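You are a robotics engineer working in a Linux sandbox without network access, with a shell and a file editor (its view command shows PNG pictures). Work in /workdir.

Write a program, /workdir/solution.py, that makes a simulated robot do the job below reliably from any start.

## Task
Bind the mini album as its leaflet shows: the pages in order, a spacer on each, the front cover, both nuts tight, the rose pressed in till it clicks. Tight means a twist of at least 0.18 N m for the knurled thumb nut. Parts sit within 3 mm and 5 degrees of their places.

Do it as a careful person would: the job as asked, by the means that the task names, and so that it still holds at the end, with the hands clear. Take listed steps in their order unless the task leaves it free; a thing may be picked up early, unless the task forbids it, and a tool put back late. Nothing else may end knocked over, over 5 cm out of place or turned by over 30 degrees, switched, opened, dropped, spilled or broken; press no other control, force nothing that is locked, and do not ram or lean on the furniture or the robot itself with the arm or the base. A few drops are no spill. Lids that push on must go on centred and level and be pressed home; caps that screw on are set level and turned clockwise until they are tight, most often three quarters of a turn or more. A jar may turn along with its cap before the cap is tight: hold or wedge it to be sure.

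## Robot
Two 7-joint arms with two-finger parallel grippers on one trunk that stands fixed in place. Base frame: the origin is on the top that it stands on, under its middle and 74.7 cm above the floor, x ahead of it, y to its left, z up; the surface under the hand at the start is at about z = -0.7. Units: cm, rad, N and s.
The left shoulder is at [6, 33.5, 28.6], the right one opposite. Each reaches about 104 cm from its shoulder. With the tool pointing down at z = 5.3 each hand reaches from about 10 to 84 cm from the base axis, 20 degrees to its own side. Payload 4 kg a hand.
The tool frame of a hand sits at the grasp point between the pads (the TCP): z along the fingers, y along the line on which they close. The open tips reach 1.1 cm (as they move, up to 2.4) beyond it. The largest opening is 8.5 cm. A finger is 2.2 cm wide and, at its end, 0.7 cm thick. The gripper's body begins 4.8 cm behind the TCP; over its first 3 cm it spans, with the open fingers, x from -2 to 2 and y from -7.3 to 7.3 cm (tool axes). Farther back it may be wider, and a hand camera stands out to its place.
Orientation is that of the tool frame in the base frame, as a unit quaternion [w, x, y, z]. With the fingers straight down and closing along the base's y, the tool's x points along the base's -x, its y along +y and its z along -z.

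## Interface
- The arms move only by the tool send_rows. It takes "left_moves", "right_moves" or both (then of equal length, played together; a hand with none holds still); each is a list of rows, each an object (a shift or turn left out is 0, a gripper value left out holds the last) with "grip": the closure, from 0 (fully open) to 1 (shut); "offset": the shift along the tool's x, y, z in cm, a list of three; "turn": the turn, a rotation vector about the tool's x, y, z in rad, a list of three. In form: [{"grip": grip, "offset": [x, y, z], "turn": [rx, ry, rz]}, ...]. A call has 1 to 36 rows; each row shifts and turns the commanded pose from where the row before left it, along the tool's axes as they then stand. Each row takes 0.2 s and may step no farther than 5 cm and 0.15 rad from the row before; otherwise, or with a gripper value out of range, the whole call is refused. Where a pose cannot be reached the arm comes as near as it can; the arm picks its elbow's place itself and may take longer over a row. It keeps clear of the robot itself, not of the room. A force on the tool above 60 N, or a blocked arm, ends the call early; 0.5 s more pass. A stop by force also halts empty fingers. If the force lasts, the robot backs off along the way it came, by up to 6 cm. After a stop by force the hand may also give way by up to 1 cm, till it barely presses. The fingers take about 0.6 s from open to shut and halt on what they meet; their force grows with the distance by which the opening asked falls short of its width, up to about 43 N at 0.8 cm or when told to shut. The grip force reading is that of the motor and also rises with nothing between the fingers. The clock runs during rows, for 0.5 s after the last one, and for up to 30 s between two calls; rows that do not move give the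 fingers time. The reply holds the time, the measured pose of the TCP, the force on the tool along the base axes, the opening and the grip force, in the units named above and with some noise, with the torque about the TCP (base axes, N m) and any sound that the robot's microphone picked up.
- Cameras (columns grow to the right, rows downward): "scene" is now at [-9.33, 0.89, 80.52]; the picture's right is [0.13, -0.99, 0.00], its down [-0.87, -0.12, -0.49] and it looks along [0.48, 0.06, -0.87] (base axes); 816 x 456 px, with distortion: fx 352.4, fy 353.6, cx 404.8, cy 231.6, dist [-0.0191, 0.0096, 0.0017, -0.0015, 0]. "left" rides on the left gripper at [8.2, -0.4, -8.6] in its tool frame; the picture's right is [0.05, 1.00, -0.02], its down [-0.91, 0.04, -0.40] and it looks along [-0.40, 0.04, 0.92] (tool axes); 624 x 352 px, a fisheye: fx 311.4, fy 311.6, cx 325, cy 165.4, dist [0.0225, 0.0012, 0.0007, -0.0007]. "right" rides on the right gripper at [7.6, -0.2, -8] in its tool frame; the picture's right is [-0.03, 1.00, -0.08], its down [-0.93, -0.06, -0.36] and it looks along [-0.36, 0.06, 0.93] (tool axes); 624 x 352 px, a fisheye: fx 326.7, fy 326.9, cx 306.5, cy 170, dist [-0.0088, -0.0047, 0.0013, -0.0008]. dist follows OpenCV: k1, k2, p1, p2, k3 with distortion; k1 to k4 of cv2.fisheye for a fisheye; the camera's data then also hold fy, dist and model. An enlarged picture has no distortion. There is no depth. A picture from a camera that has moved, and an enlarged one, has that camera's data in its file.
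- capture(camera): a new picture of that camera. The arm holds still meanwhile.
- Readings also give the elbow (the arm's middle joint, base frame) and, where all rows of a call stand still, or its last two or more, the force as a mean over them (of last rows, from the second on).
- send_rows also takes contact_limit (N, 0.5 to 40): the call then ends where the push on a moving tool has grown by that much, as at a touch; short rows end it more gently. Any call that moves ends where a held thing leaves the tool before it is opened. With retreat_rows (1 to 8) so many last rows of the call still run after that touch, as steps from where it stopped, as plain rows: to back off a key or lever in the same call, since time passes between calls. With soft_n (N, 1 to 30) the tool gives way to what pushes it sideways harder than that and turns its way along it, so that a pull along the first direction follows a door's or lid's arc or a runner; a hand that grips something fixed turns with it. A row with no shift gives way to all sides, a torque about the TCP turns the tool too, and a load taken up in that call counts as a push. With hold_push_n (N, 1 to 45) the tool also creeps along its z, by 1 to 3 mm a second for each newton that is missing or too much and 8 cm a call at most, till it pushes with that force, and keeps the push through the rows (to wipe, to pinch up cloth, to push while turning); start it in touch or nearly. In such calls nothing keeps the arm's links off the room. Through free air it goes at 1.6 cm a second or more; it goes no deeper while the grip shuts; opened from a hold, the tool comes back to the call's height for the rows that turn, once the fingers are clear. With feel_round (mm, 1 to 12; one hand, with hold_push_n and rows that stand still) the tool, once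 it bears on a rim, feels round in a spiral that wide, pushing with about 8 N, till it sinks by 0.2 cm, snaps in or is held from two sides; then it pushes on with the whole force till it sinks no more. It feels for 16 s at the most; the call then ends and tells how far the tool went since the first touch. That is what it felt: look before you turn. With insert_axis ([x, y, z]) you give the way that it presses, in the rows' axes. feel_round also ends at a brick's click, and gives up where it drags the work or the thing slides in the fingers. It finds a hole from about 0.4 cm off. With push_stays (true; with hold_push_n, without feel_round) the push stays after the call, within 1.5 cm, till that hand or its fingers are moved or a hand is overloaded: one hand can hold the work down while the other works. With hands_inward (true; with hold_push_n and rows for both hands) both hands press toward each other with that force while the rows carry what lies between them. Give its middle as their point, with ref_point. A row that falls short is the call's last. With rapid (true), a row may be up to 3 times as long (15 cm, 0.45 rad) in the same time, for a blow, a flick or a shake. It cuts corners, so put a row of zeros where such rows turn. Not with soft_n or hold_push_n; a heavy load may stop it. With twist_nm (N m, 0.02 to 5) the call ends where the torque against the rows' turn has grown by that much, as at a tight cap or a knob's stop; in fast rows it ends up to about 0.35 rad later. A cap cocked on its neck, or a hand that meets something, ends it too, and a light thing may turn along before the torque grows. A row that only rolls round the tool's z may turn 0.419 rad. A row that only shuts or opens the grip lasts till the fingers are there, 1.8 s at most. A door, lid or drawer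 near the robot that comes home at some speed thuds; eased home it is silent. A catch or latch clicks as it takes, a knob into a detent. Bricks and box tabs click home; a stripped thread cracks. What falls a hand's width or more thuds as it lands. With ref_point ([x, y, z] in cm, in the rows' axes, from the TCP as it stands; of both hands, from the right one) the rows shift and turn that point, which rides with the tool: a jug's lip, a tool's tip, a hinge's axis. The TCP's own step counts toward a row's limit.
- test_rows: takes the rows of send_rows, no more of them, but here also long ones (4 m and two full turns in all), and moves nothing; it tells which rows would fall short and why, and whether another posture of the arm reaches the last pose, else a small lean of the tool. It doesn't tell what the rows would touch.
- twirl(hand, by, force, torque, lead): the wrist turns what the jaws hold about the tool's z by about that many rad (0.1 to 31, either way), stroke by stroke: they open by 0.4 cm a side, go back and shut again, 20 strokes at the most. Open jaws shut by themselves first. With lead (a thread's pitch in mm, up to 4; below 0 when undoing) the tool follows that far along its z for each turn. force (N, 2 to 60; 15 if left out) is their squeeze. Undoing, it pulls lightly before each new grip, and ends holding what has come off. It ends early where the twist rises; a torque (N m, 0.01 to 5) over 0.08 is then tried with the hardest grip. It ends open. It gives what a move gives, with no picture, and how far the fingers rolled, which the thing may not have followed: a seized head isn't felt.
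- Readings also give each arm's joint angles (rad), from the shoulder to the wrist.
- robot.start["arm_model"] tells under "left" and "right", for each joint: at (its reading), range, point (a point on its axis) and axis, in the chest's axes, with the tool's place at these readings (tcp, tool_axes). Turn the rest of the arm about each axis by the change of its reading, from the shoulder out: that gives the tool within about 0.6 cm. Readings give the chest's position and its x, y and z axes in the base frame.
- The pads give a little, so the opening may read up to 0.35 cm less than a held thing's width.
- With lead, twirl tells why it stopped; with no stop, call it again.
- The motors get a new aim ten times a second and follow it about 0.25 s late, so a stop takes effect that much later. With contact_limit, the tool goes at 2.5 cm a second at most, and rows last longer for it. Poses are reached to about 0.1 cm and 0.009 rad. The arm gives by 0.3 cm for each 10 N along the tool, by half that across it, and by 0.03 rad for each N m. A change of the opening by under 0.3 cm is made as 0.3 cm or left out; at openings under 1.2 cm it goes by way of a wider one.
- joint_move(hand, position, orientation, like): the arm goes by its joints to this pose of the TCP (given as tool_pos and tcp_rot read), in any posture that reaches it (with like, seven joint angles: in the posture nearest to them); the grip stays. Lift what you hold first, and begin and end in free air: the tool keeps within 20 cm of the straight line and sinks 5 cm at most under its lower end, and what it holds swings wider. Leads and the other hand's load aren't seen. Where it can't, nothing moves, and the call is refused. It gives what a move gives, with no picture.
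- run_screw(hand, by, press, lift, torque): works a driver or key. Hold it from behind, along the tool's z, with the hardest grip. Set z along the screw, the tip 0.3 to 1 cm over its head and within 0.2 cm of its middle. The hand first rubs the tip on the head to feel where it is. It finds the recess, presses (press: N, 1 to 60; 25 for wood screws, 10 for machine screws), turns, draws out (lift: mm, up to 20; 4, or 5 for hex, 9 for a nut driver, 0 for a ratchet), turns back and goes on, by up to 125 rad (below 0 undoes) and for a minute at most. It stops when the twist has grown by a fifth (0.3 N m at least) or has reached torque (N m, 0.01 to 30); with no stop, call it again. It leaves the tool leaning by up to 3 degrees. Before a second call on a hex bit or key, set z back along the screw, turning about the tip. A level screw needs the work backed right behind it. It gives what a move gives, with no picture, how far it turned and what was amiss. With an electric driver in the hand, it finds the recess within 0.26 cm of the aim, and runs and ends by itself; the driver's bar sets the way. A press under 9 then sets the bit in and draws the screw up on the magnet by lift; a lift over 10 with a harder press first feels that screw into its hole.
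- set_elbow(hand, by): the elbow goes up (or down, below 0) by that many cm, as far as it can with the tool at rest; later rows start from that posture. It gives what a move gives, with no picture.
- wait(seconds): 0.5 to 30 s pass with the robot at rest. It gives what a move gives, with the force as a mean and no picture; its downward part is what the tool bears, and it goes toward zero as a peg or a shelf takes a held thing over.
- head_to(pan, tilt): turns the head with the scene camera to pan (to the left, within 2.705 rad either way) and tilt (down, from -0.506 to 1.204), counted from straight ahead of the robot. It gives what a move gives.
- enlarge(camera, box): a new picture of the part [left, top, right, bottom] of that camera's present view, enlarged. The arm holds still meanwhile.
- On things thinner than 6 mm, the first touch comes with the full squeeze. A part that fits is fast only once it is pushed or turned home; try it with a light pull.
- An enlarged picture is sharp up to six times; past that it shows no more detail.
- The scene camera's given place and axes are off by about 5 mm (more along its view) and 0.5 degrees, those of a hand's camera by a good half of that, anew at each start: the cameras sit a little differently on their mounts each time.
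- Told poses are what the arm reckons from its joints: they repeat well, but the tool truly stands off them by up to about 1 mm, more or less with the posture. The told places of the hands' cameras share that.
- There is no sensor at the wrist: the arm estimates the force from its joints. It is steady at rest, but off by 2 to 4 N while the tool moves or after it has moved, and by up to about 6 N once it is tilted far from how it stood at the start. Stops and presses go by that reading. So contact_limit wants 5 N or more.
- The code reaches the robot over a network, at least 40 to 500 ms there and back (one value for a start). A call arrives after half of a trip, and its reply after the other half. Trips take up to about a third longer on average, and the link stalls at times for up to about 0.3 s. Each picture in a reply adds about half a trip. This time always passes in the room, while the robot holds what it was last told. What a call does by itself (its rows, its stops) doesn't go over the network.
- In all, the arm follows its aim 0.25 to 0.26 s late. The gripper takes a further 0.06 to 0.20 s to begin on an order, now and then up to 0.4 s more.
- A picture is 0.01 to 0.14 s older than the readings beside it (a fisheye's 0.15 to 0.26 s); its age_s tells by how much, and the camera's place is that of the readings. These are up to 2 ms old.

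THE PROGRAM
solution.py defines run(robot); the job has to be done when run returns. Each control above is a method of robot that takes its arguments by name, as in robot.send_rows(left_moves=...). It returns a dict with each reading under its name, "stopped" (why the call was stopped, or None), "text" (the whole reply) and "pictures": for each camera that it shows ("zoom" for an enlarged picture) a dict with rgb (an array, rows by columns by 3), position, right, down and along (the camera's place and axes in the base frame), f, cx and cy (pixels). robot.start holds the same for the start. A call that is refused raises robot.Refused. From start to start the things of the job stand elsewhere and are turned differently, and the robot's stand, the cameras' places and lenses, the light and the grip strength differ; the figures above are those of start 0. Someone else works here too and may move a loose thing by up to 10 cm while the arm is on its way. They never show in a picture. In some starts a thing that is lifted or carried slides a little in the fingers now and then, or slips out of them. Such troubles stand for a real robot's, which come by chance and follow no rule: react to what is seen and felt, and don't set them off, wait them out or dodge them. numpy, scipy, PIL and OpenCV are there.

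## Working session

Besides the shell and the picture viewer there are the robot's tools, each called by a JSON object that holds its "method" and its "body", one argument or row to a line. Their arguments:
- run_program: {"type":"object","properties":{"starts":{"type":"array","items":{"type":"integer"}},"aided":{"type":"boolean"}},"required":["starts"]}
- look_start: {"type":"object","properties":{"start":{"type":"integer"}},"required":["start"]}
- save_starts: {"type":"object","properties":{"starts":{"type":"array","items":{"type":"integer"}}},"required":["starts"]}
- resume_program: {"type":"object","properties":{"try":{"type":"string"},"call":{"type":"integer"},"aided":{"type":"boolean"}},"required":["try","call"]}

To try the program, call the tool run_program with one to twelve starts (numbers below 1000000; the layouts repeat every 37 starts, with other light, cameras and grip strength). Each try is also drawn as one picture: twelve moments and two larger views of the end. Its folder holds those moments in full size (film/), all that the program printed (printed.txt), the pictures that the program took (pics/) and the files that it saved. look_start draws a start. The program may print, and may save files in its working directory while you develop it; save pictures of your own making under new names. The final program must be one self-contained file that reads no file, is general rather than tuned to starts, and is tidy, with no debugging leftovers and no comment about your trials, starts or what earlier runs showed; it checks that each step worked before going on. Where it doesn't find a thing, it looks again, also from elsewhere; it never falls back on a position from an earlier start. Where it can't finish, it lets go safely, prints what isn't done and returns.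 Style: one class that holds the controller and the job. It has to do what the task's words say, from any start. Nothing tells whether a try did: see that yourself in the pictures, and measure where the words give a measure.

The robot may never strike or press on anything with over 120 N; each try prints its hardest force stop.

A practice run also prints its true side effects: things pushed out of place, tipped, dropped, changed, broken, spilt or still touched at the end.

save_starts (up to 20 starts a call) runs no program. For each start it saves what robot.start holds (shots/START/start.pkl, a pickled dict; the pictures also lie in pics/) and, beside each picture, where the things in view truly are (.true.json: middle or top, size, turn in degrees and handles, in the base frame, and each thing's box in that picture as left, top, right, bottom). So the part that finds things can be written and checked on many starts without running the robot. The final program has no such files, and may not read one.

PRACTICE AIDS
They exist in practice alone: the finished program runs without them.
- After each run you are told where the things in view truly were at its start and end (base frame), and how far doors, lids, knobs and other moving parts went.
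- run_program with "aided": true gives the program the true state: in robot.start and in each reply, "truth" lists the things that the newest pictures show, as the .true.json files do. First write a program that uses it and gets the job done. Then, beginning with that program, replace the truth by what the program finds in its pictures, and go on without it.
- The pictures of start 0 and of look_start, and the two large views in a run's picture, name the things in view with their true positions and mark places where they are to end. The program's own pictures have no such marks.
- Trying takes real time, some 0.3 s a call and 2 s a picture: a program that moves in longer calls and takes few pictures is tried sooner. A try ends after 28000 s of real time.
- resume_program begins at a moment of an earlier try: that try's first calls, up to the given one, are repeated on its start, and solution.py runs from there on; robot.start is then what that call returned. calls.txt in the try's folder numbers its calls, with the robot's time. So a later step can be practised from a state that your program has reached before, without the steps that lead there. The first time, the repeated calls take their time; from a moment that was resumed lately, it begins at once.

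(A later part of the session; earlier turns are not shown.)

{"method": "run_program", "body": {
  "starts": [212,213,214,215,216,217,218,219,220,221,222,223]
}}

```text
start 212: the program ran to its end; ended at 1297 s after 656 calls; force stops 0; side effects: none; picture: runs/033_start212/film.png
truly, at the start (base frame, cm): red album page middle [23.0, 27.0, 1.4], turned -85.0 degrees; spine spacer middle [43.6, -35.0, 0.6], turned 89.0 degrees; orange album page middle [37.6, 12.3, 1.4], turned -85.0 degrees; spine spacer middle [43.6, -40.4, 0.6], turned 97.0 degrees; green album page middle [40.9, -24.2, 1.4], turned -85.0 degrees; spine spacer middle [42.1, -47.6, 0.6], turned -60.0 degrees; blue album page middle [36.1, 28.2, 1.4], turned -85.0 degrees; spine spacer middle [29.6, -36.5, 0.6], turned 94.0 degrees; purple album page middle [24.4, 11.1, 1.4], turned -85.0 degrees; spine spacer middle [29.0, -42.7, 0.6], turned -95.0 degrees; album front cover middle [28.8, -24.6, 1.5], turned -85.0 degrees; knurled thumb nut middle [34.4, -48.6, 0.7], turned 52.0 degrees; knurled thumb nut middle [24.3, -46.3, 0.7], turned 134.0 degrees; resin rose middle [41.4, 0.8, 1.1], turned -85.0 degrees; album leaflet middle [55.6, 18.9, 11.6], turned -87.0 degrees; light box leaflet middle [61.2, -26.5, 11.6], turned -85.0 degrees
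truly, at the end (base frame, cm): red album page middle [30.8, -6.9, 1.0], turned -85.0 degrees; spine spacer middle [30.4, -1.6, 1.0], turned 95.0 degrees; orange album page middle [30.9, -6.8, 1.9], turned -85.0 degrees; spine spacer middle [30.4, -1.6, 3.1], turned -85.0 degrees; green album page middle [30.8, -6.8, 3.0], turned -85.0 degrees; spine spacer middle [30.4, -1.6, 4.1], turned 95.0 degrees; blue album page middle [30.9, -6.8, 3.9], turned -85.0 degrees; spine spacer middle [30.4, -1.6, 5.1], turned 95.0 degrees; purple album page middle [30.9, -6.8, 5.0], turned -85.0 degrees; spine spacer middle [30.4, -1.5, 2.1], turned -85.0 degrees; album front cover middle [30.9, -6.9, 6.1], turned -85.0 degrees; knurled thumb nut middle [27.1, -1.8, 6.4], turned 131.0 degrees; knurled thumb nut middle [33.7, -1.3, 6.4], turned -147.0 degrees; resin rose middle [30.3, -8.2, 6.9], turned -85.0 degrees
The album is bound.

start 213: the program ran to its end; ended at 1193 s after 687 calls; force stops 0; side effects: none; picture: runs/033_start213/film.png
truly, at the start (base frame, cm): red album page middle [17.1, 47.9, 1.2], turned -82.0 degrees; spine spacer middle [40.6, -14.3, 0.3], turned 91.0 degrees; orange album page middle [32.9, 33.4, 1.2], turned -82.0 degrees; spine spacer middle [39.6, -21.2, 0.3], turned 100.0 degrees; green album page middle [38.3, -4.1, 1.2], turned -82.0 degrees; spine spacer middle [40.0, -27.8, 0.3], turned -73.0 degrees; blue album page middle [30.6, 49.8, 1.2], turned -82.0 degrees; spine spacer middle [24.7, -18.5, 0.3], turned 110.0 degrees; purple album page middle [19.5, 31.5, 1.2], turned -82.0 degrees; spine spacer middle [27.2, -22.9, 0.3], turned 98.0 degrees; album front cover middle [24.8, -6.0, 1.3], turned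 -82.0 degrees; knurled thumb nut middle [30.0, -27.0, 0.5], turned 76.0 degrees; knurled thumb nut middle [25.5, -28.9, 0.5], turned 46.0 degrees; resin rose middle [37.6, 21.8, 0.8], turned -82.0 degrees; album leaflet middle [51.5, 39.7, 11.7], turned -82.0 degrees; light box leaflet middle [58.4, -4.8, 11.7], turned -82.0 degrees
truly, at the end (base frame, cm): red album page middle [27.0, 13.5, 0.8], turned -82.0 degrees; spine spacer middle [26.2, 18.8, 0.9], turned 98.0 degrees; orange album page middle [27.0, 13.4, 1.8], turned -83.0 degrees; spine spacer middle [26.2, 18.8, 4.0], turned 98.0 degrees; green album page middle [26.9, 13.5, 2.8], turned -82.0 degrees; spine spacer middle [26.3, 18.9, 5.0], turned -82.0 degrees; blue album page middle [27.1, 13.4, 3.8], turned -82.0 degrees; spine spacer middle [26.3, 18.8, 1.9], turned 97.0 degrees; purple album page middle [27.0, 13.4, 4.9], turned -82.0 degrees; spine spacer middle [26.2, 18.8, 2.9], turned 98.0 degrees; album front cover middle [27.0, 13.4, 6.0], turned -82.0 degrees; knurled thumb nut middle [22.9, 18.4, 6.4], turned 65.0 degrees; knurled thumb nut middle [29.6, 19.3, 6.4], turned -145.0 degrees; resin rose middle [26.5, 11.9, 6.9], turned -82.0 degrees
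Trying again: the spacer is no longer where it was.
Trying again: the blue page has slipped out of the fingers.
The album is bound.

start 214: the program ran to its end; ended at 1345 s after 681 calls; force stops 0; side effects: none; picture: runs/033_start214/film.png
truly, at the start (base frame, cm): red album page middle [22.7, 29.4, 1.2], turned -85.0 degrees; spine spacer middle [41.2, -34.8, 0.4], turned 96.0 degrees; orange album page middle [37.6, 14.4, 1.2], turned -85.0 degrees; spine spacer middle [42.3, -38.6, 0.4], turned -86.0 degrees; green album page middle [41.0, -22.8, 1.2], turned -85.0 degrees; spine spacer middle [42.5, -43.9, 0.4], turned -85.0 degrees; blue album page middle [36.0, 30.6, 1.2], turned -85.0 degrees; spine spacer middle [27.2, -36.7, 0.4], turned 94.0 degrees; purple album page middle [24.2, 13.2, 1.2], turned -85.0 degrees; spine spacer middle [29.3, -40.7, 0.4], turned 95.0 degrees; album front cover middle [26.1, -25.6, 1.3], turned 171.0 degrees; knurled thumb nut middle [30.3, -45.9, 0.5], turned -107.0 degrees; knurled thumb nut middle [24.6, -47.5, 0.5], turned -25.0 degrees; resin rose middle [41.5, 2.8, 0.9], turned -85.0 degrees; light box leaflet middle [61.2, -24.7, 12.0], turned -85.0 degrees; album leaflet middle [56.2, 24.1, 12.0], turned -85.0 degrees
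truly, at the end (base frame, cm): red album page middle [30.8, -4.9, 0.8], turned -85.0 degrees; spine spacer middle [30.2, 0.4, 0.8], turned 95.0 degrees; orange album page middle [30.8, -4.9, 1.8], turned -85.0 degrees; spine spacer middle [30.3, 0.4, 2.9], turned -85.0 degrees; green album page middle [30.8, -4.9, 2.8], turned -85.0 degrees; spine spacer middle [30.2, 0.3, 3.9], turned 96.0 degrees; blue album page middle [30.8, -5.0, 3.8], turned -85.0 degrees; spine spacer middle [30.3, 0.4, 1.9], turned 95.0 degrees; purple album page middle [30.8, -4.9, 4.8], turned -85.0 degrees; spine spacer middle [30.2, 0.4, 4.9], turned 95.0 degrees; album front cover middle [30.8, -5.0, 6.0], turned -85.0 degrees; knurled thumb nut middle [26.9, 0.1, 6.3], turned -120.0 degrees; knurled thumb nut middle [33.6, 0.7, 6.3], turned -122.0 degrees; resin rose middle [30.1, -6.4, 6.8], turned -85.0 degrees
The album is bound.

start 215: the program ran to its end; ended at 1023 s after 645 calls; force stops 0; side effects: none; picture: runs/033_start215/film.png
truly, at the start (base frame, cm): red album page middle [36.5, 38.1, 1.7], turned -100.0 degrees; spine spacer middle [38.6, -29.3, 0.8], turned -76.0 degrees; orange album page middle [47.1, 19.5, 1.7], turned -100.0 degrees; spine spacer middle [40.0, -33.9, 0.8], turned -93.0 degrees; green album page middle [40.6, -17.8, 1.7], turned -100.0 degrees; spine spacer middle [36.5, -40.6, 0.8], turned 72.0 degrees; blue album page middle [49.9, 35.8, 1.7], turned -100.0 degrees; spine spacer middle [25.2, -27.0, 0.8], turned 80.0 degrees; purple album page middle [33.7, 21.8, 1.7], turned -100.0 degrees; spine spacer middle [24.3, -32.2, 0.8], turned -124.0 degrees; album front cover middle [27.2, -15.5, 1.8], turned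 -103.0 degrees; knurled thumb nut middle [28.8, -38.6, 1.0], turned -140.0 degrees; knurled thumb nut middle [20.6, -35.3, 1.0], turned 108.0 degrees; resin rose middle [47.9, 7.1, 1.3], turned -100.0 degrees; light box leaflet middle [59.5, -24.7, 13.4], turned -100.0 degrees; album leaflet middle [67.2, 19.7, 13.4], turned -100.0 degrees
truly, at the end (base frame, cm): red album page middle [35.3, 2.3, 1.2], turned -100.0 degrees; spine spacer middle [36.3, 7.6, 2.4], turned -100.0 degrees; orange album page middle [35.3, 2.2, 2.3], turned -100.0 degrees; spine spacer middle [36.3, 7.6, 4.4], turned -100.0 degrees; green album page middle [35.2, 2.3, 3.3], turned -100.0 degrees; spine spacer middle [36.3, 7.6, 5.5], turned 80.0 degrees; blue album page middle [35.3, 2.2, 4.3], turned -100.0 degrees; spine spacer middle [36.2, 7.7, 1.3], turned 80.0 degrees; purple album page middle [35.3, 2.3, 5.4], turned -100.0 degrees; spine spacer middle [36.2, 7.6, 3.4], turned -100.0 degrees; album front cover middle [35.3, 2.2, 6.5], turned -100.0 degrees; knurled thumb nut middle [39.6, 7.1, 6.8], turned 159.0 degrees; knurled thumb nut middle [32.9, 8.3, 6.8], turned -40.0 degrees; resin rose middle [34.3, 1.0, 7.4], turned -100.0 degrees
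The album is bound.

start 216: the program ran to its end; ended at 1049 s after 633 calls; force stops 0; side effects: none; picture: runs/033_start216/film.png
truly, at the start (base frame, cm): red album page middle [36.1, 37.6, 1.5], turned -100.0 degrees; spine spacer middle [38.7, -30.4, 0.7], turned 97.0 degrees; orange album page middle [46.7, 18.7, 1.5], turned -100.0 degrees; spine spacer middle [37.5, -36.4, 0.7], turned 90.0 degrees; green album page middle [39.8, -18.9, 1.5], turned -100.0 degrees; spine spacer middle [34.9, -41.6, 0.7], turned 80.0 degrees; blue album page middle [49.6, 35.2, 1.5], turned -100.0 degrees; spine spacer middle [25.5, -28.3, 0.7], turned 77.0 degrees; purple album page middle [33.1, 21.2, 1.5], turned -100.0 degrees; spine spacer middle [22.3, -31.8, 0.7], turned -110.0 degrees; album front cover middle [27.6, -16.7, 1.6], turned -103.0 degrees; knurled thumb nut middle [26.0, -37.5, 0.8], turned -124.0 degrees; knurled thumb nut middle [16.8, -36.9, 0.8], turned 141.0 degrees; resin rose middle [47.4, 6.2, 1.2], turned -100.0 degrees; light box leaflet middle [58.6, -25.7, 13.0], turned -100.0 degrees; album leaflet middle [66.6, 18.6, 13.0], turned -100.0 degrees
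truly, at the end (base frame, cm): red album page middle [34.6, 1.6, 1.1], turned -101.0 degrees; spine spacer middle [35.6, 6.9, 2.2], turned 79.0 degrees; orange album page middle [34.6, 1.5, 2.1], turned -101.0 degrees; spine spacer middle [35.6, 6.8, 4.3], turned 79.0 degrees; green album page middle [34.6, 1.5, 3.2], turned -101.0 degrees; blue album page middle [34.6, 1.5, 4.2], turned -101.0 degrees; spine spacer middle [35.6, 6.9, 1.2], turned 79.0 degrees; purple album page middle [34.6, 1.5, 5.3], turned -101.0 degrees; album front cover middle [34.6, 1.5, 6.4], turned -101.0 degrees; knurled thumb nut middle [32.2, 7.5, 6.7], turned 178.0 degrees; knurled thumb nut middle [39.0, 6.3, 6.7], turned 83.0 degrees; resin rose middle [33.5, 0.3, 7.3], turned -101.0 degrees
The album is bound.

start 217: the program ran to its end; ended at 1001 s after 647 calls; force stops 0; side effects: none; picture: runs/033_start217/film.png
truly, at the start (base frame, cm): red album page middle [34.1, 39.7, 1.4], turned -97.0 degrees; spine spacer middle [39.8, -26.3, 0.5], turned -99.0 degrees; orange album page middle [45.6, 21.4, 1.4], turned -97.0 degrees; spine spacer middle [37.8, -35.1, 0.5], turned 65.0 degrees; green album page middle [40.7, -16.5, 1.4], turned -97.0 degrees; spine spacer middle [37.9, -40.1, 0.5], turned 77.0 degrees; blue album page middle [47.7, 37.9, 1.4], turned -97.0 degrees; spine spacer middle [23.7, -26.0, 0.5], turned -82.0 degrees; purple album page middle [32.0, 23.2, 1.4], turned -97.0 degrees; spine spacer middle [22.8, -32.1, 0.5], turned 72.0 degrees; album front cover middle [27.1, -14.8, 1.5], turned -97.0 degrees; knurled thumb nut middle [29.5, -37.6, 0.7], turned -55.0 degrees; knurled thumb nut middle [19.7, -36.5, 0.7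], turned 104.0 degrees; resin rose middle [46.9, 8.9, 1.0], turned -97.0 degrees; light box leaflet middle [59.8, -22.4, 12.9], turned -97.0 degrees; album back cover middle [34.4, 3.6, 3.6], turned -97.0 degrees
truly, at the end (base frame, cm): red album page middle [34.4, 3.5, 0.9], turned -97.0 degrees; spine spacer middle [35.1, 9.0, 1.0], turned -98.0 degrees; orange album page middle [34.5, 3.5, 2.0], turned -98.0 degrees; spine spacer middle [35.1, 9.0, 4.2], turned 82.0 degrees; green album page middle [34.5, 3.6, 3.0], turned -97.0 degrees; spine spacer middle [35.1, 9.0, 5.2], turned -98.0 degrees; blue album page middle [34.5, 3.6, 4.0], turned -98.0 degrees; spine spacer middle [35.1, 9.0, 2.1], turned -98.0 degrees; purple album page middle [34.5, 3.5, 5.1], turned -98.0 degrees; spine spacer middle [35.1, 9.0, 3.1], turned 83.0 degrees; album front cover middle [34.5, 3.5, 6.3], turned -98.0 degrees; knurled thumb nut middle [38.5, 8.6, 6.6], turned 100.0 degrees; knurled thumb nut middle [31.7, 9.5, 6.6], turned -12.0 degrees; resin rose middle [33.5, 2.3, 7.2], turned -98.0 degrees
Trying again: the spacer is no longer where it was.
The album is bound.

start 218: the program ran to its end; ended at 1096 s after 664 calls; force stops 0; side effects: none; picture: runs/033_start218/film.png
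truly, at the start (base frame, cm): red album page middle [28.4, 45.1, 1.2], turned -89.0 degrees; spine spacer middle [43.0, -20.6, 0.4], turned 104.0 degrees; orange album page middle [42.5, 28.4, 1.2], turned -89.0 degrees; spine spacer middle [45.3, -27.4, 0.4], turned -82.0 degrees; green album page middle [43.0, -10.2, 1.2], turned -89.0 degrees; spine spacer middle [43.1, -34.3, 0.4], turned 101.0 degrees; blue album page middle [42.3, 45.3, 1.2], turned -89.0 degrees; spine spacer middle [30.8, -22.7, 0.4], turned 91.0 degrees; purple album page middle [28.6, 28.3, 1.2], turned -89.0 degrees; spine spacer middle [28.1, -28.5, 0.4], turned 79.0 degrees; album front cover middle [30.4, -10.6, 1.3], turned -91.0 degrees; knurled thumb nut middle [32.0, -34.9, 0.5], turned -69.0 degrees; knurled thumb nut middle [23.0, -34.0, 0.5], turned -4.0 degrees; resin rose middle [45.6, 16.1, 0.9], turned -89.0 degrees; album leaflet middle [62.6, 33.5, 13.2], turned -89.0 degrees; light box leaflet middle [62.6, -13.1, 13.2], turned -89.0 degrees
truly, at the end (base frame, cm): red album page middle [33.9, 9.1, 0.8], turned -90.0 degrees; spine spacer middle [33.8, 14.6, 0.9], turned 90.0 degrees; orange album page middle [33.9, 9.0, 1.8], turned -90.0 degrees; spine spacer middle [33.9, 14.5, 4.1], turned -90.0 degrees; green album page middle [33.9, 9.0, 2.8], turned -90.0 degrees; spine spacer middle [33.8, 14.6, 5.1], turned -90.0 degrees; blue album page middle [33.9, 9.0, 3.9], turned -90.0 degrees; spine spacer middle [33.9, 14.6, 1.9], turned 90.0 degrees; purple album page middle [33.8, 9.0, 4.9], turned -90.0 degrees; spine spacer middle [33.9, 14.5, 3.0], turned 90.0 degrees; album front cover middle [33.8, 9.0, 6.2], turned -90.0 degrees; knurled thumb nut middle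 [30.3, 14.5, 6.5], turned -39.0 degrees; knurled thumb nut middle [37.3, 14.6, 6.5], turned 29.0 degrees; resin rose middle [33.0, 7.6, 7.1], turned -90.0 degrees
Trying again: the orange page has slipped out of the fingers.
Trying again: the right arm has no free way.
The album is bound.

start 219: the program ran to its end; ended at 1252 s after 681 calls; force stops 0; side effects: none; picture: runs/033_start219/film.png
truly, at the start (base frame, cm): red album page middle [31.2, 41.4, 1.6], turned -98.0 degrees; spine spacer middle [35.1, -25.7, 0.8], turned 106.0 degrees; orange album page middle [42.2, 23.4, 1.6], turned -98.0 degrees; spine spacer middle [34.7, -30.2, 0.8], turned -82.0 degrees; green album page middle [37.0, -13.6, 1.6], turned -98.0 degrees; spine spacer middle [35.6, -34.7, 0.8], turned 94.0 degrees; blue album page middle [44.5, 39.6, 1.6], turned -98.0 degrees; spine spacer middle [20.2, -23.4, 0.8], turned 97.0 degrees; purple album page middle [28.9, 25.3, 1.6], turned -98.0 degrees; spine spacer middle [21.1, -29.3, 0.8], turned -93.0 degrees; album front cover middle [24.9, -10.5, 1.7], turned -101.0 degrees; knurled thumb nut middle [21.5, -34.3, 0.9], turned -104.0 degrees; knurled thumb nut middle [15.8, -33.0, 0.9], turned 16.0 degrees; resin rose middle [43.4, 11.2, 1.3], turned -98.0 degrees; light box leaflet middle [56.1, -20.1, 12.8], turned -98.0 degrees; album leaflet middle [61.8, 25.4, 12.8], turned -100.0 degrees
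truly, at the end (base frame, cm): red album page middle [31.1, 6.2, 1.2], turned -98.0 degrees; spine spacer middle [31.9, 11.4, 2.3], turned 82.0 degrees; orange album page middle [31.1, 6.1, 2.2], turned -98.0 degrees; spine spacer middle [31.9, 11.4, 4.4], turned -98.0 degrees; green album page middle [31.1, 6.1, 3.2], turned -98.0 degrees; spine spacer middle [31.9, 11.4, 5.4], turned -98.0 degrees; blue album page middle [31.1, 6.1, 4.2], turned -98.0 degrees; spine spacer middle [31.8, 11.5, 1.3], turned 82.0 degrees; purple album page middle [31.0, 6.1, 5.3], turned -98.0 degrees; spine spacer middle [31.8, 11.4, 3.3], turned -98.0 degrees; album front cover middle [31.1, 6.1, 6.4], turned -98.0 degrees; knurled thumb nut middle [28.5, 11.9, 6.7], turned 15.0 degrees; knurled thumb nut middle [35.2, 11.0, 6.7], turned 138.0 degrees; resin rose middle [30.2, 4.9, 7.3], turned -98.0 degrees
Trying again: the spacer is no longer where it was.
The album is bound.

start 220: the program ran to its end; ended at 972 s after 638 calls; force stops 0; side effects: none; picture: runs/033_start220/film.png
truly, at the start (base frame, cm): red album page middle [24.4, 28.6, 1.2], turned -81.0 degrees; spine spacer middle [50.0, -34.2, 0.4], turned 110.0 degrees; orange album page middle [40.5, 14.1, 1.2], turned -81.0 degrees; spine spacer middle [50.4, -39.5, 0.4], turned -68.0 degrees; green album page middle [46.4, -23.8, 1.2], turned -81.0 degrees; spine spacer middle [48.6, -46.5, 0.4], turned 95.0 degrees; blue album page middle [38.0, 30.7, 1.2], turned -81.0 degrees; spine spacer middle [32.9, -39.1, 0.4], turned 100.0 degrees; purple album page middle [26.9, 12.0, 1.2], turned -81.0 degrees; spine spacer middle [34.2, -42.8, 0.4], turned -84.0 degrees; album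 front cover middle [34.5, -25.8, 1.3], turned -80.0 degrees; knurled thumb nut middle [36.1, -46.3, 0.5], turned -166.0 degrees; knurled thumb nut middle [32.2, -50.9, 0.5], turned 6.0 degrees; resin rose middle [45.3, 2.4, 0.9], turned -81.0 degrees; album leaflet middle [59.5, 20.4, 13.2], turned -81.0 degrees; light box leaflet middle [66.3, -24.1, 13.2], turned -81.0 degrees
truly, at the end (base frame, cm): red album page middle [34.7, -6.2, 0.8], turned -81.0 degrees; spine spacer middle [33.9, -0.8, 1.9], turned -82.0 degrees; orange album page middle [34.8, -6.2, 1.8], turned -82.0 degrees; spine spacer middle [33.9, -0.7, 4.0], turned 98.0 degrees; green album page middle [34.7, -6.2, 2.8], turned -82.0 degrees; spine spacer middle [33.9, -0.8, 5.1], turned 98.0 degrees; blue album page middle [34.8, -6.2, 3.9], turned -82.0 degrees; spine spacer middle [33.9, -0.8, 0.9], turned 99.0 degrees; purple album page middle [34.8, -6.2, 4.9], turned -82.0 degrees; spine spacer middle [33.9, -0.8, 3.0], turned -81.0 degrees; album front cover middle [34.8, -6.2, 6.1], turned -82.0 degrees; knurled thumb nut middle [30.5, -1.3, 6.5], turned 90.0 degrees; knurled thumb nut middle [37.3, -0.2, 6.5], turned -8.0 degrees; resin rose middle [34.2, -7.7, 7.0], turned -82.0 degrees
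The album is bound.

start 221: the program ran to its end; ended at 1124 s after 649 calls; force stops 0; side effects: none; picture: runs/033_start221/film.png
truly, at the start (base frame, cm): red album page middle [27.4, 45.4, 2.0], turned -93.0 degrees; spine spacer middle [37.3, -18.9, 1.2], turned 80.0 degrees; orange album page middle [39.9, 28.4, 2.0], turned -93.0 degrees; spine spacer middle [35.5, -25.5, 1.2], turned 82.0 degrees; green album page middle [37.9, -8.9, 2.0], turned -93.0 degrees; spine spacer middle [36.7, -32.3, 1.2], turned -83.0 degrees; blue album page middle [40.8, 44.7, 2.0], turned -93.0 degrees; spine spacer middle [24.9, -20.0, 1.2], turned 78.0 degrees; purple album page middle [26.5, 29.1, 2.0], turned -93.0 degrees; spine spacer middle [23.4, -26.0, 1.2], turned 77.0 degrees; album front cover middle [25.3, -7.9, 2.1], turned -85.0 degrees; knurled thumb nut middle [26.2, -31.9, 1.3], turned -79.0 degrees; knurled thumb nut middle [18.5, -32.2, 1.3], turned 179.0 degrees; resin rose middle [42.1, 16.3, 1.7], turned -93.0 degrees; light box leaflet middle [57.5, -13.8, 12.2], turned -93.0 degrees; album leaflet middle [58.8, 31.9, 12.2], turned -91.0 degrees
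truly, at the end (base frame, cm): red album page middle [30.3, 10.2, 1.6], turned -93.0 degrees; spine spacer middle [30.6, 15.5, 1.7], turned 87.0 degrees; orange album page middle [30.3, 10.2, 2.6], turned -94.0 degrees; spine spacer middle [30.6, 15.5, 4.7], turned 87.0 degrees; green album page middle [30.3, 10.2, 3.6], turned -93.0 degrees; spine spacer middle [30.6, 15.5, 5.7], turned 87.0 degrees; blue album page middle [30.3, 10.2, 4.6], turned -93.0 degrees; spine spacer middle [30.6, 15.5, 2.7], turned 87.0 degrees; purple album page middle [30.3, 10.1, 5.6], turned -93.0 degrees; spine spacer middle [30.6, 15.5, 3.7], turned 87.0 degrees; album front cover middle [30.3, 10.1, 6.8], turned -93.0 degrees; knurled thumb nut middle [27.3, 15.7, 7.1], turned 64.0 degrees; knurled thumb nut middle [34.0, 15.3, 7.1], turned -39.0 degrees; resin rose middle [29.5, 8.8, 7.6], turned -94.0 degrees
The album is bound.

start 222: the program ran to its end; ended at 1017 s after 634 calls; force stops 0; side effects: none; picture: runs/033_start222/film.png
truly, at the start (base frame, cm): red album page middle [33.1, 42.1, 1.3], turned -99.0 degrees; spine spacer middle [36.1, -20.2, 0.5], turned 79.0 degrees; orange album page middle [43.5, 24.5, 1.3], turned -99.0 degrees; spine spacer middle [35.8, -27.9, 0.5], turned 79.0 degrees; green album page middle [37.9, -11.1, 1.3], turned -99.0 degrees; spine spacer middle [33.7, -32.8, 0.5], turned 82.0 degrees; blue album page middle [45.9, 40.0, 1.3], turned -99.0 degrees; spine spacer middle [24.8, -20.4, 0.5], turned -108.0 degrees; purple album page middle [30.7, 26.5, 1.3], turned -99.0 degrees; spine spacer middle [23.6, -25.6, 0.5], turned 88.0 degrees; album front cover middle [25.1, -9.6, 1.4], turned -90.0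 degrees; knurled thumb nut middle [25.1, -33.1, 0.6], turned -128.0 degrees; knurled thumb nut middle [20.2, -30.5, 0.6], turned 24.0 degrees; resin rose middle [44.5, 12.7, 1.0], turned -99.0 degrees; light box leaflet middle [57.1, -18.6, 13.3], turned -99.0 degrees; album leaflet middle [63.4, 27.2, 13.3], turned -99.0 degrees
truly, at the end (base frame, cm): red album page middle [32.5, 8.0, 0.9], turned -99.0 degrees; spine spacer middle [33.4, 13.1, 1.0], turned 81.0 degrees; orange album page middle [32.5, 8.0, 1.8], turned -99.0 degrees; spine spacer middle [33.4, 13.1, 3.9], turned 81.0 degrees; green album page middle [32.6, 8.0, 2.8], turned -99.0 degrees; spine spacer middle [33.4, 13.1, 4.9], turned 81.0 degrees; blue album page middle [32.6, 8.0, 3.8], turned -99.0 degrees; spine spacer middle [33.4, 13.1, 2.0], turned -99.0 degrees; purple album page middle [32.6, 8.0, 4.8], turned -99.0 degrees; spine spacer middle [33.3, 13.1, 2.9], turned 81.0 degrees; album front cover middle [32.6, 7.9, 5.9], turned -99.0 degrees; knurled thumb nut middle [36.6, 12.6, 6.2], turned -167.0 degrees; knurled thumb nut middle [30.2, 13.6, 6.2], turned -105.0 degrees; resin rose middle [31.6, 6.8, 6.7], turned -99.0 degrees
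The album is bound.

start 223: the program ran to its end; ended at 1098 s after 672 calls; force stops 0; side effects: none; picture: runs/033_start223/film.png
truly, at the start (base frame, cm): red album page middle [32.3, 15.4, 1.3], turned -102.0 degrees; spine spacer middle [31.9, -50.7, 0.4], turned 100.0 degrees; orange album page middle [42.0, -3.2, 1.2], turned -102.0 degrees; spine spacer middle [30.9, -55.8, 0.4], turned 78.0 degrees; green album page middle [34.3, -39.5, 1.3], turned -102.0 degrees; spine spacer middle [31.3, -59.9, 0.4], turned 81.0 degrees; blue album page middle [45.3, 12.6, 1.3], turned -102.0 degrees; spine spacer middle [19.5, -49.1, 0.4], turned 70.0 degrees; purple album page middle [28.9, -0.4, 1.3], turned -102.0 degrees; spine spacer middle [15.7, -53.0, 0.4], turned 70.0 degrees; album front cover middle [21.3, -36.7, 1.3], turned -102.0 degrees; knurled thumb nut middle [21.5, -57.9, 0.6], turned -34.0 degrees; knurled thumb nut middle [13.5, -56.6, 0.6], turned -37.0 degrees; resin rose middle [42.3, -15.4, 0.9], turned -102.0 degrees; album leaflet middle [61.8, -2.9, 13.1], turned -101.0 degrees; album work board middle [31.6, -20.0, 0.0], turned -102.0 degrees
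truly, at the end (base frame, cm): red album page middle [29.8, -19.5, 0.8], turned -102.0 degrees; spine spacer middle [30.9, -14.4, 0.9], turned 78.0 degrees; orange album page middle [29.8, -19.6, 1.8], turned -102.0 degrees; spine spacer middle [30.9, -14.4, 1.9], turned -102.0 degrees; green album page middle [29.8, -19.6, 2.8], turned -102.0 degrees; spine spacer middle [30.9, -14.4, 2.9], turned -102.0 degrees; blue album page middle [29.8, -19.6, 3.8], turned -102.0 degrees; spine spacer middle [30.9, -14.4, 3.9], turned 78.0 degrees; purple album page middle [29.8, -19.6, 4.9], turned -102.0 degrees; album front cover middle [29.8, -19.6, 6.0], turned -102.0 degrees; knurled thumb nut middle [27.6, -13.7, 6.3], turned -161.0 degrees; knurled thumb nut middle [34.1, -15.1, 6.3], turned -164.0 degrees; resin rose middle [28.7, -20.8, 6.8], turned -102.0 degrees
The album is bound.
```

View /workdir/runs/033_start214/film.png

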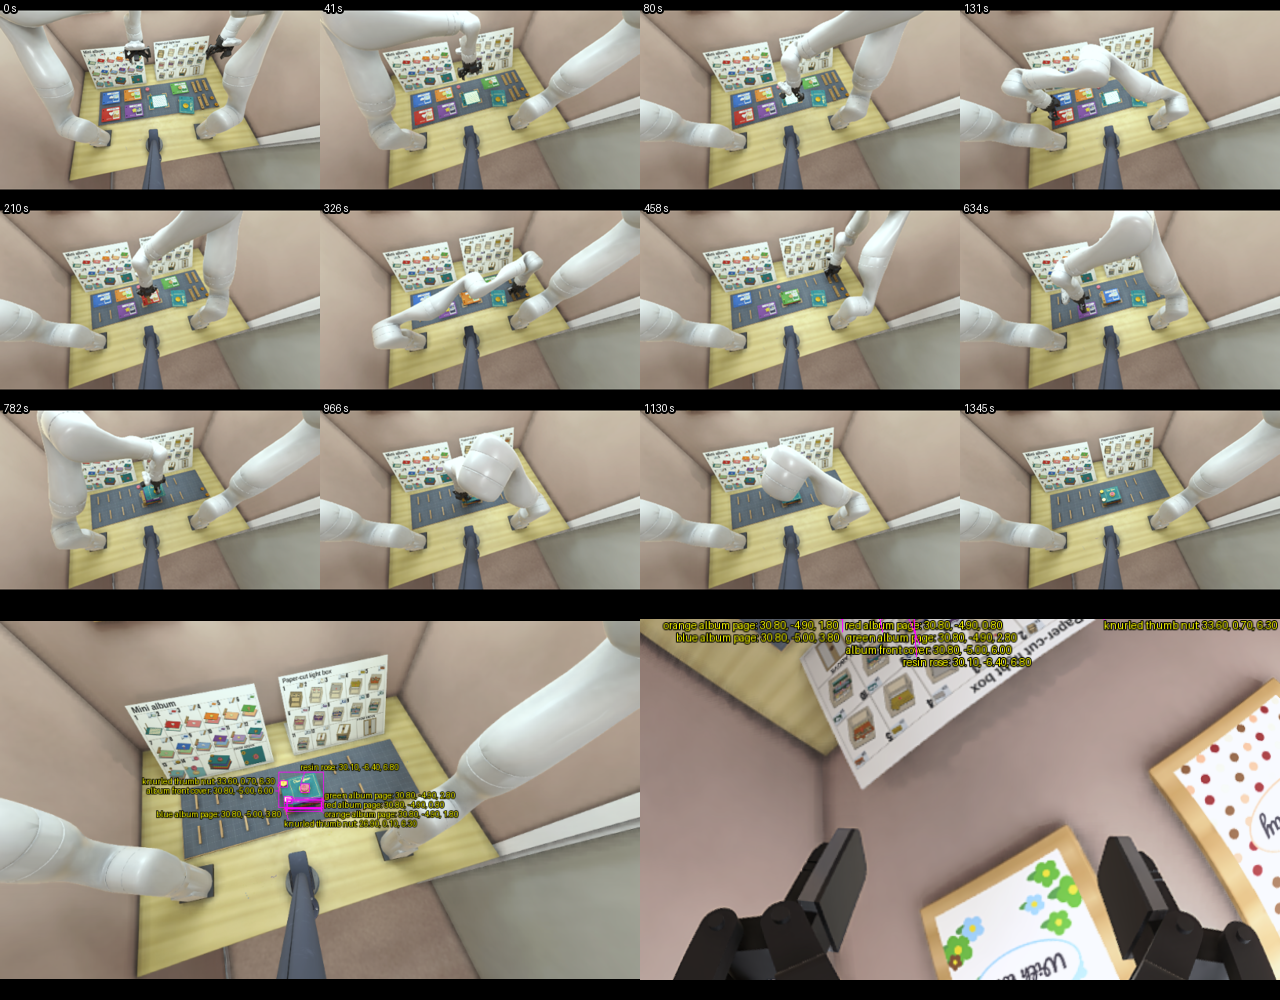

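```bash
cd /workdir && python3 - <<'E'
import glob,re
from PIL import Image
W=Image.new('RGB',(1600,780))
for i,r in enumerate(sorted(glob.glob('runs/033*'))):
    fs=sorted(glob.glob(r+'/pics/*_zoom.png'),key=lambda f:int(re.findall(r'(\d+)_zoom',f)[0]))
    im=Image.open(fs[1]); im.thumbnail((400,260)); W.paste(im,(i%4*400,i//4*260))
W.save('dev/a.png')
E
```

```text
(no output)
```

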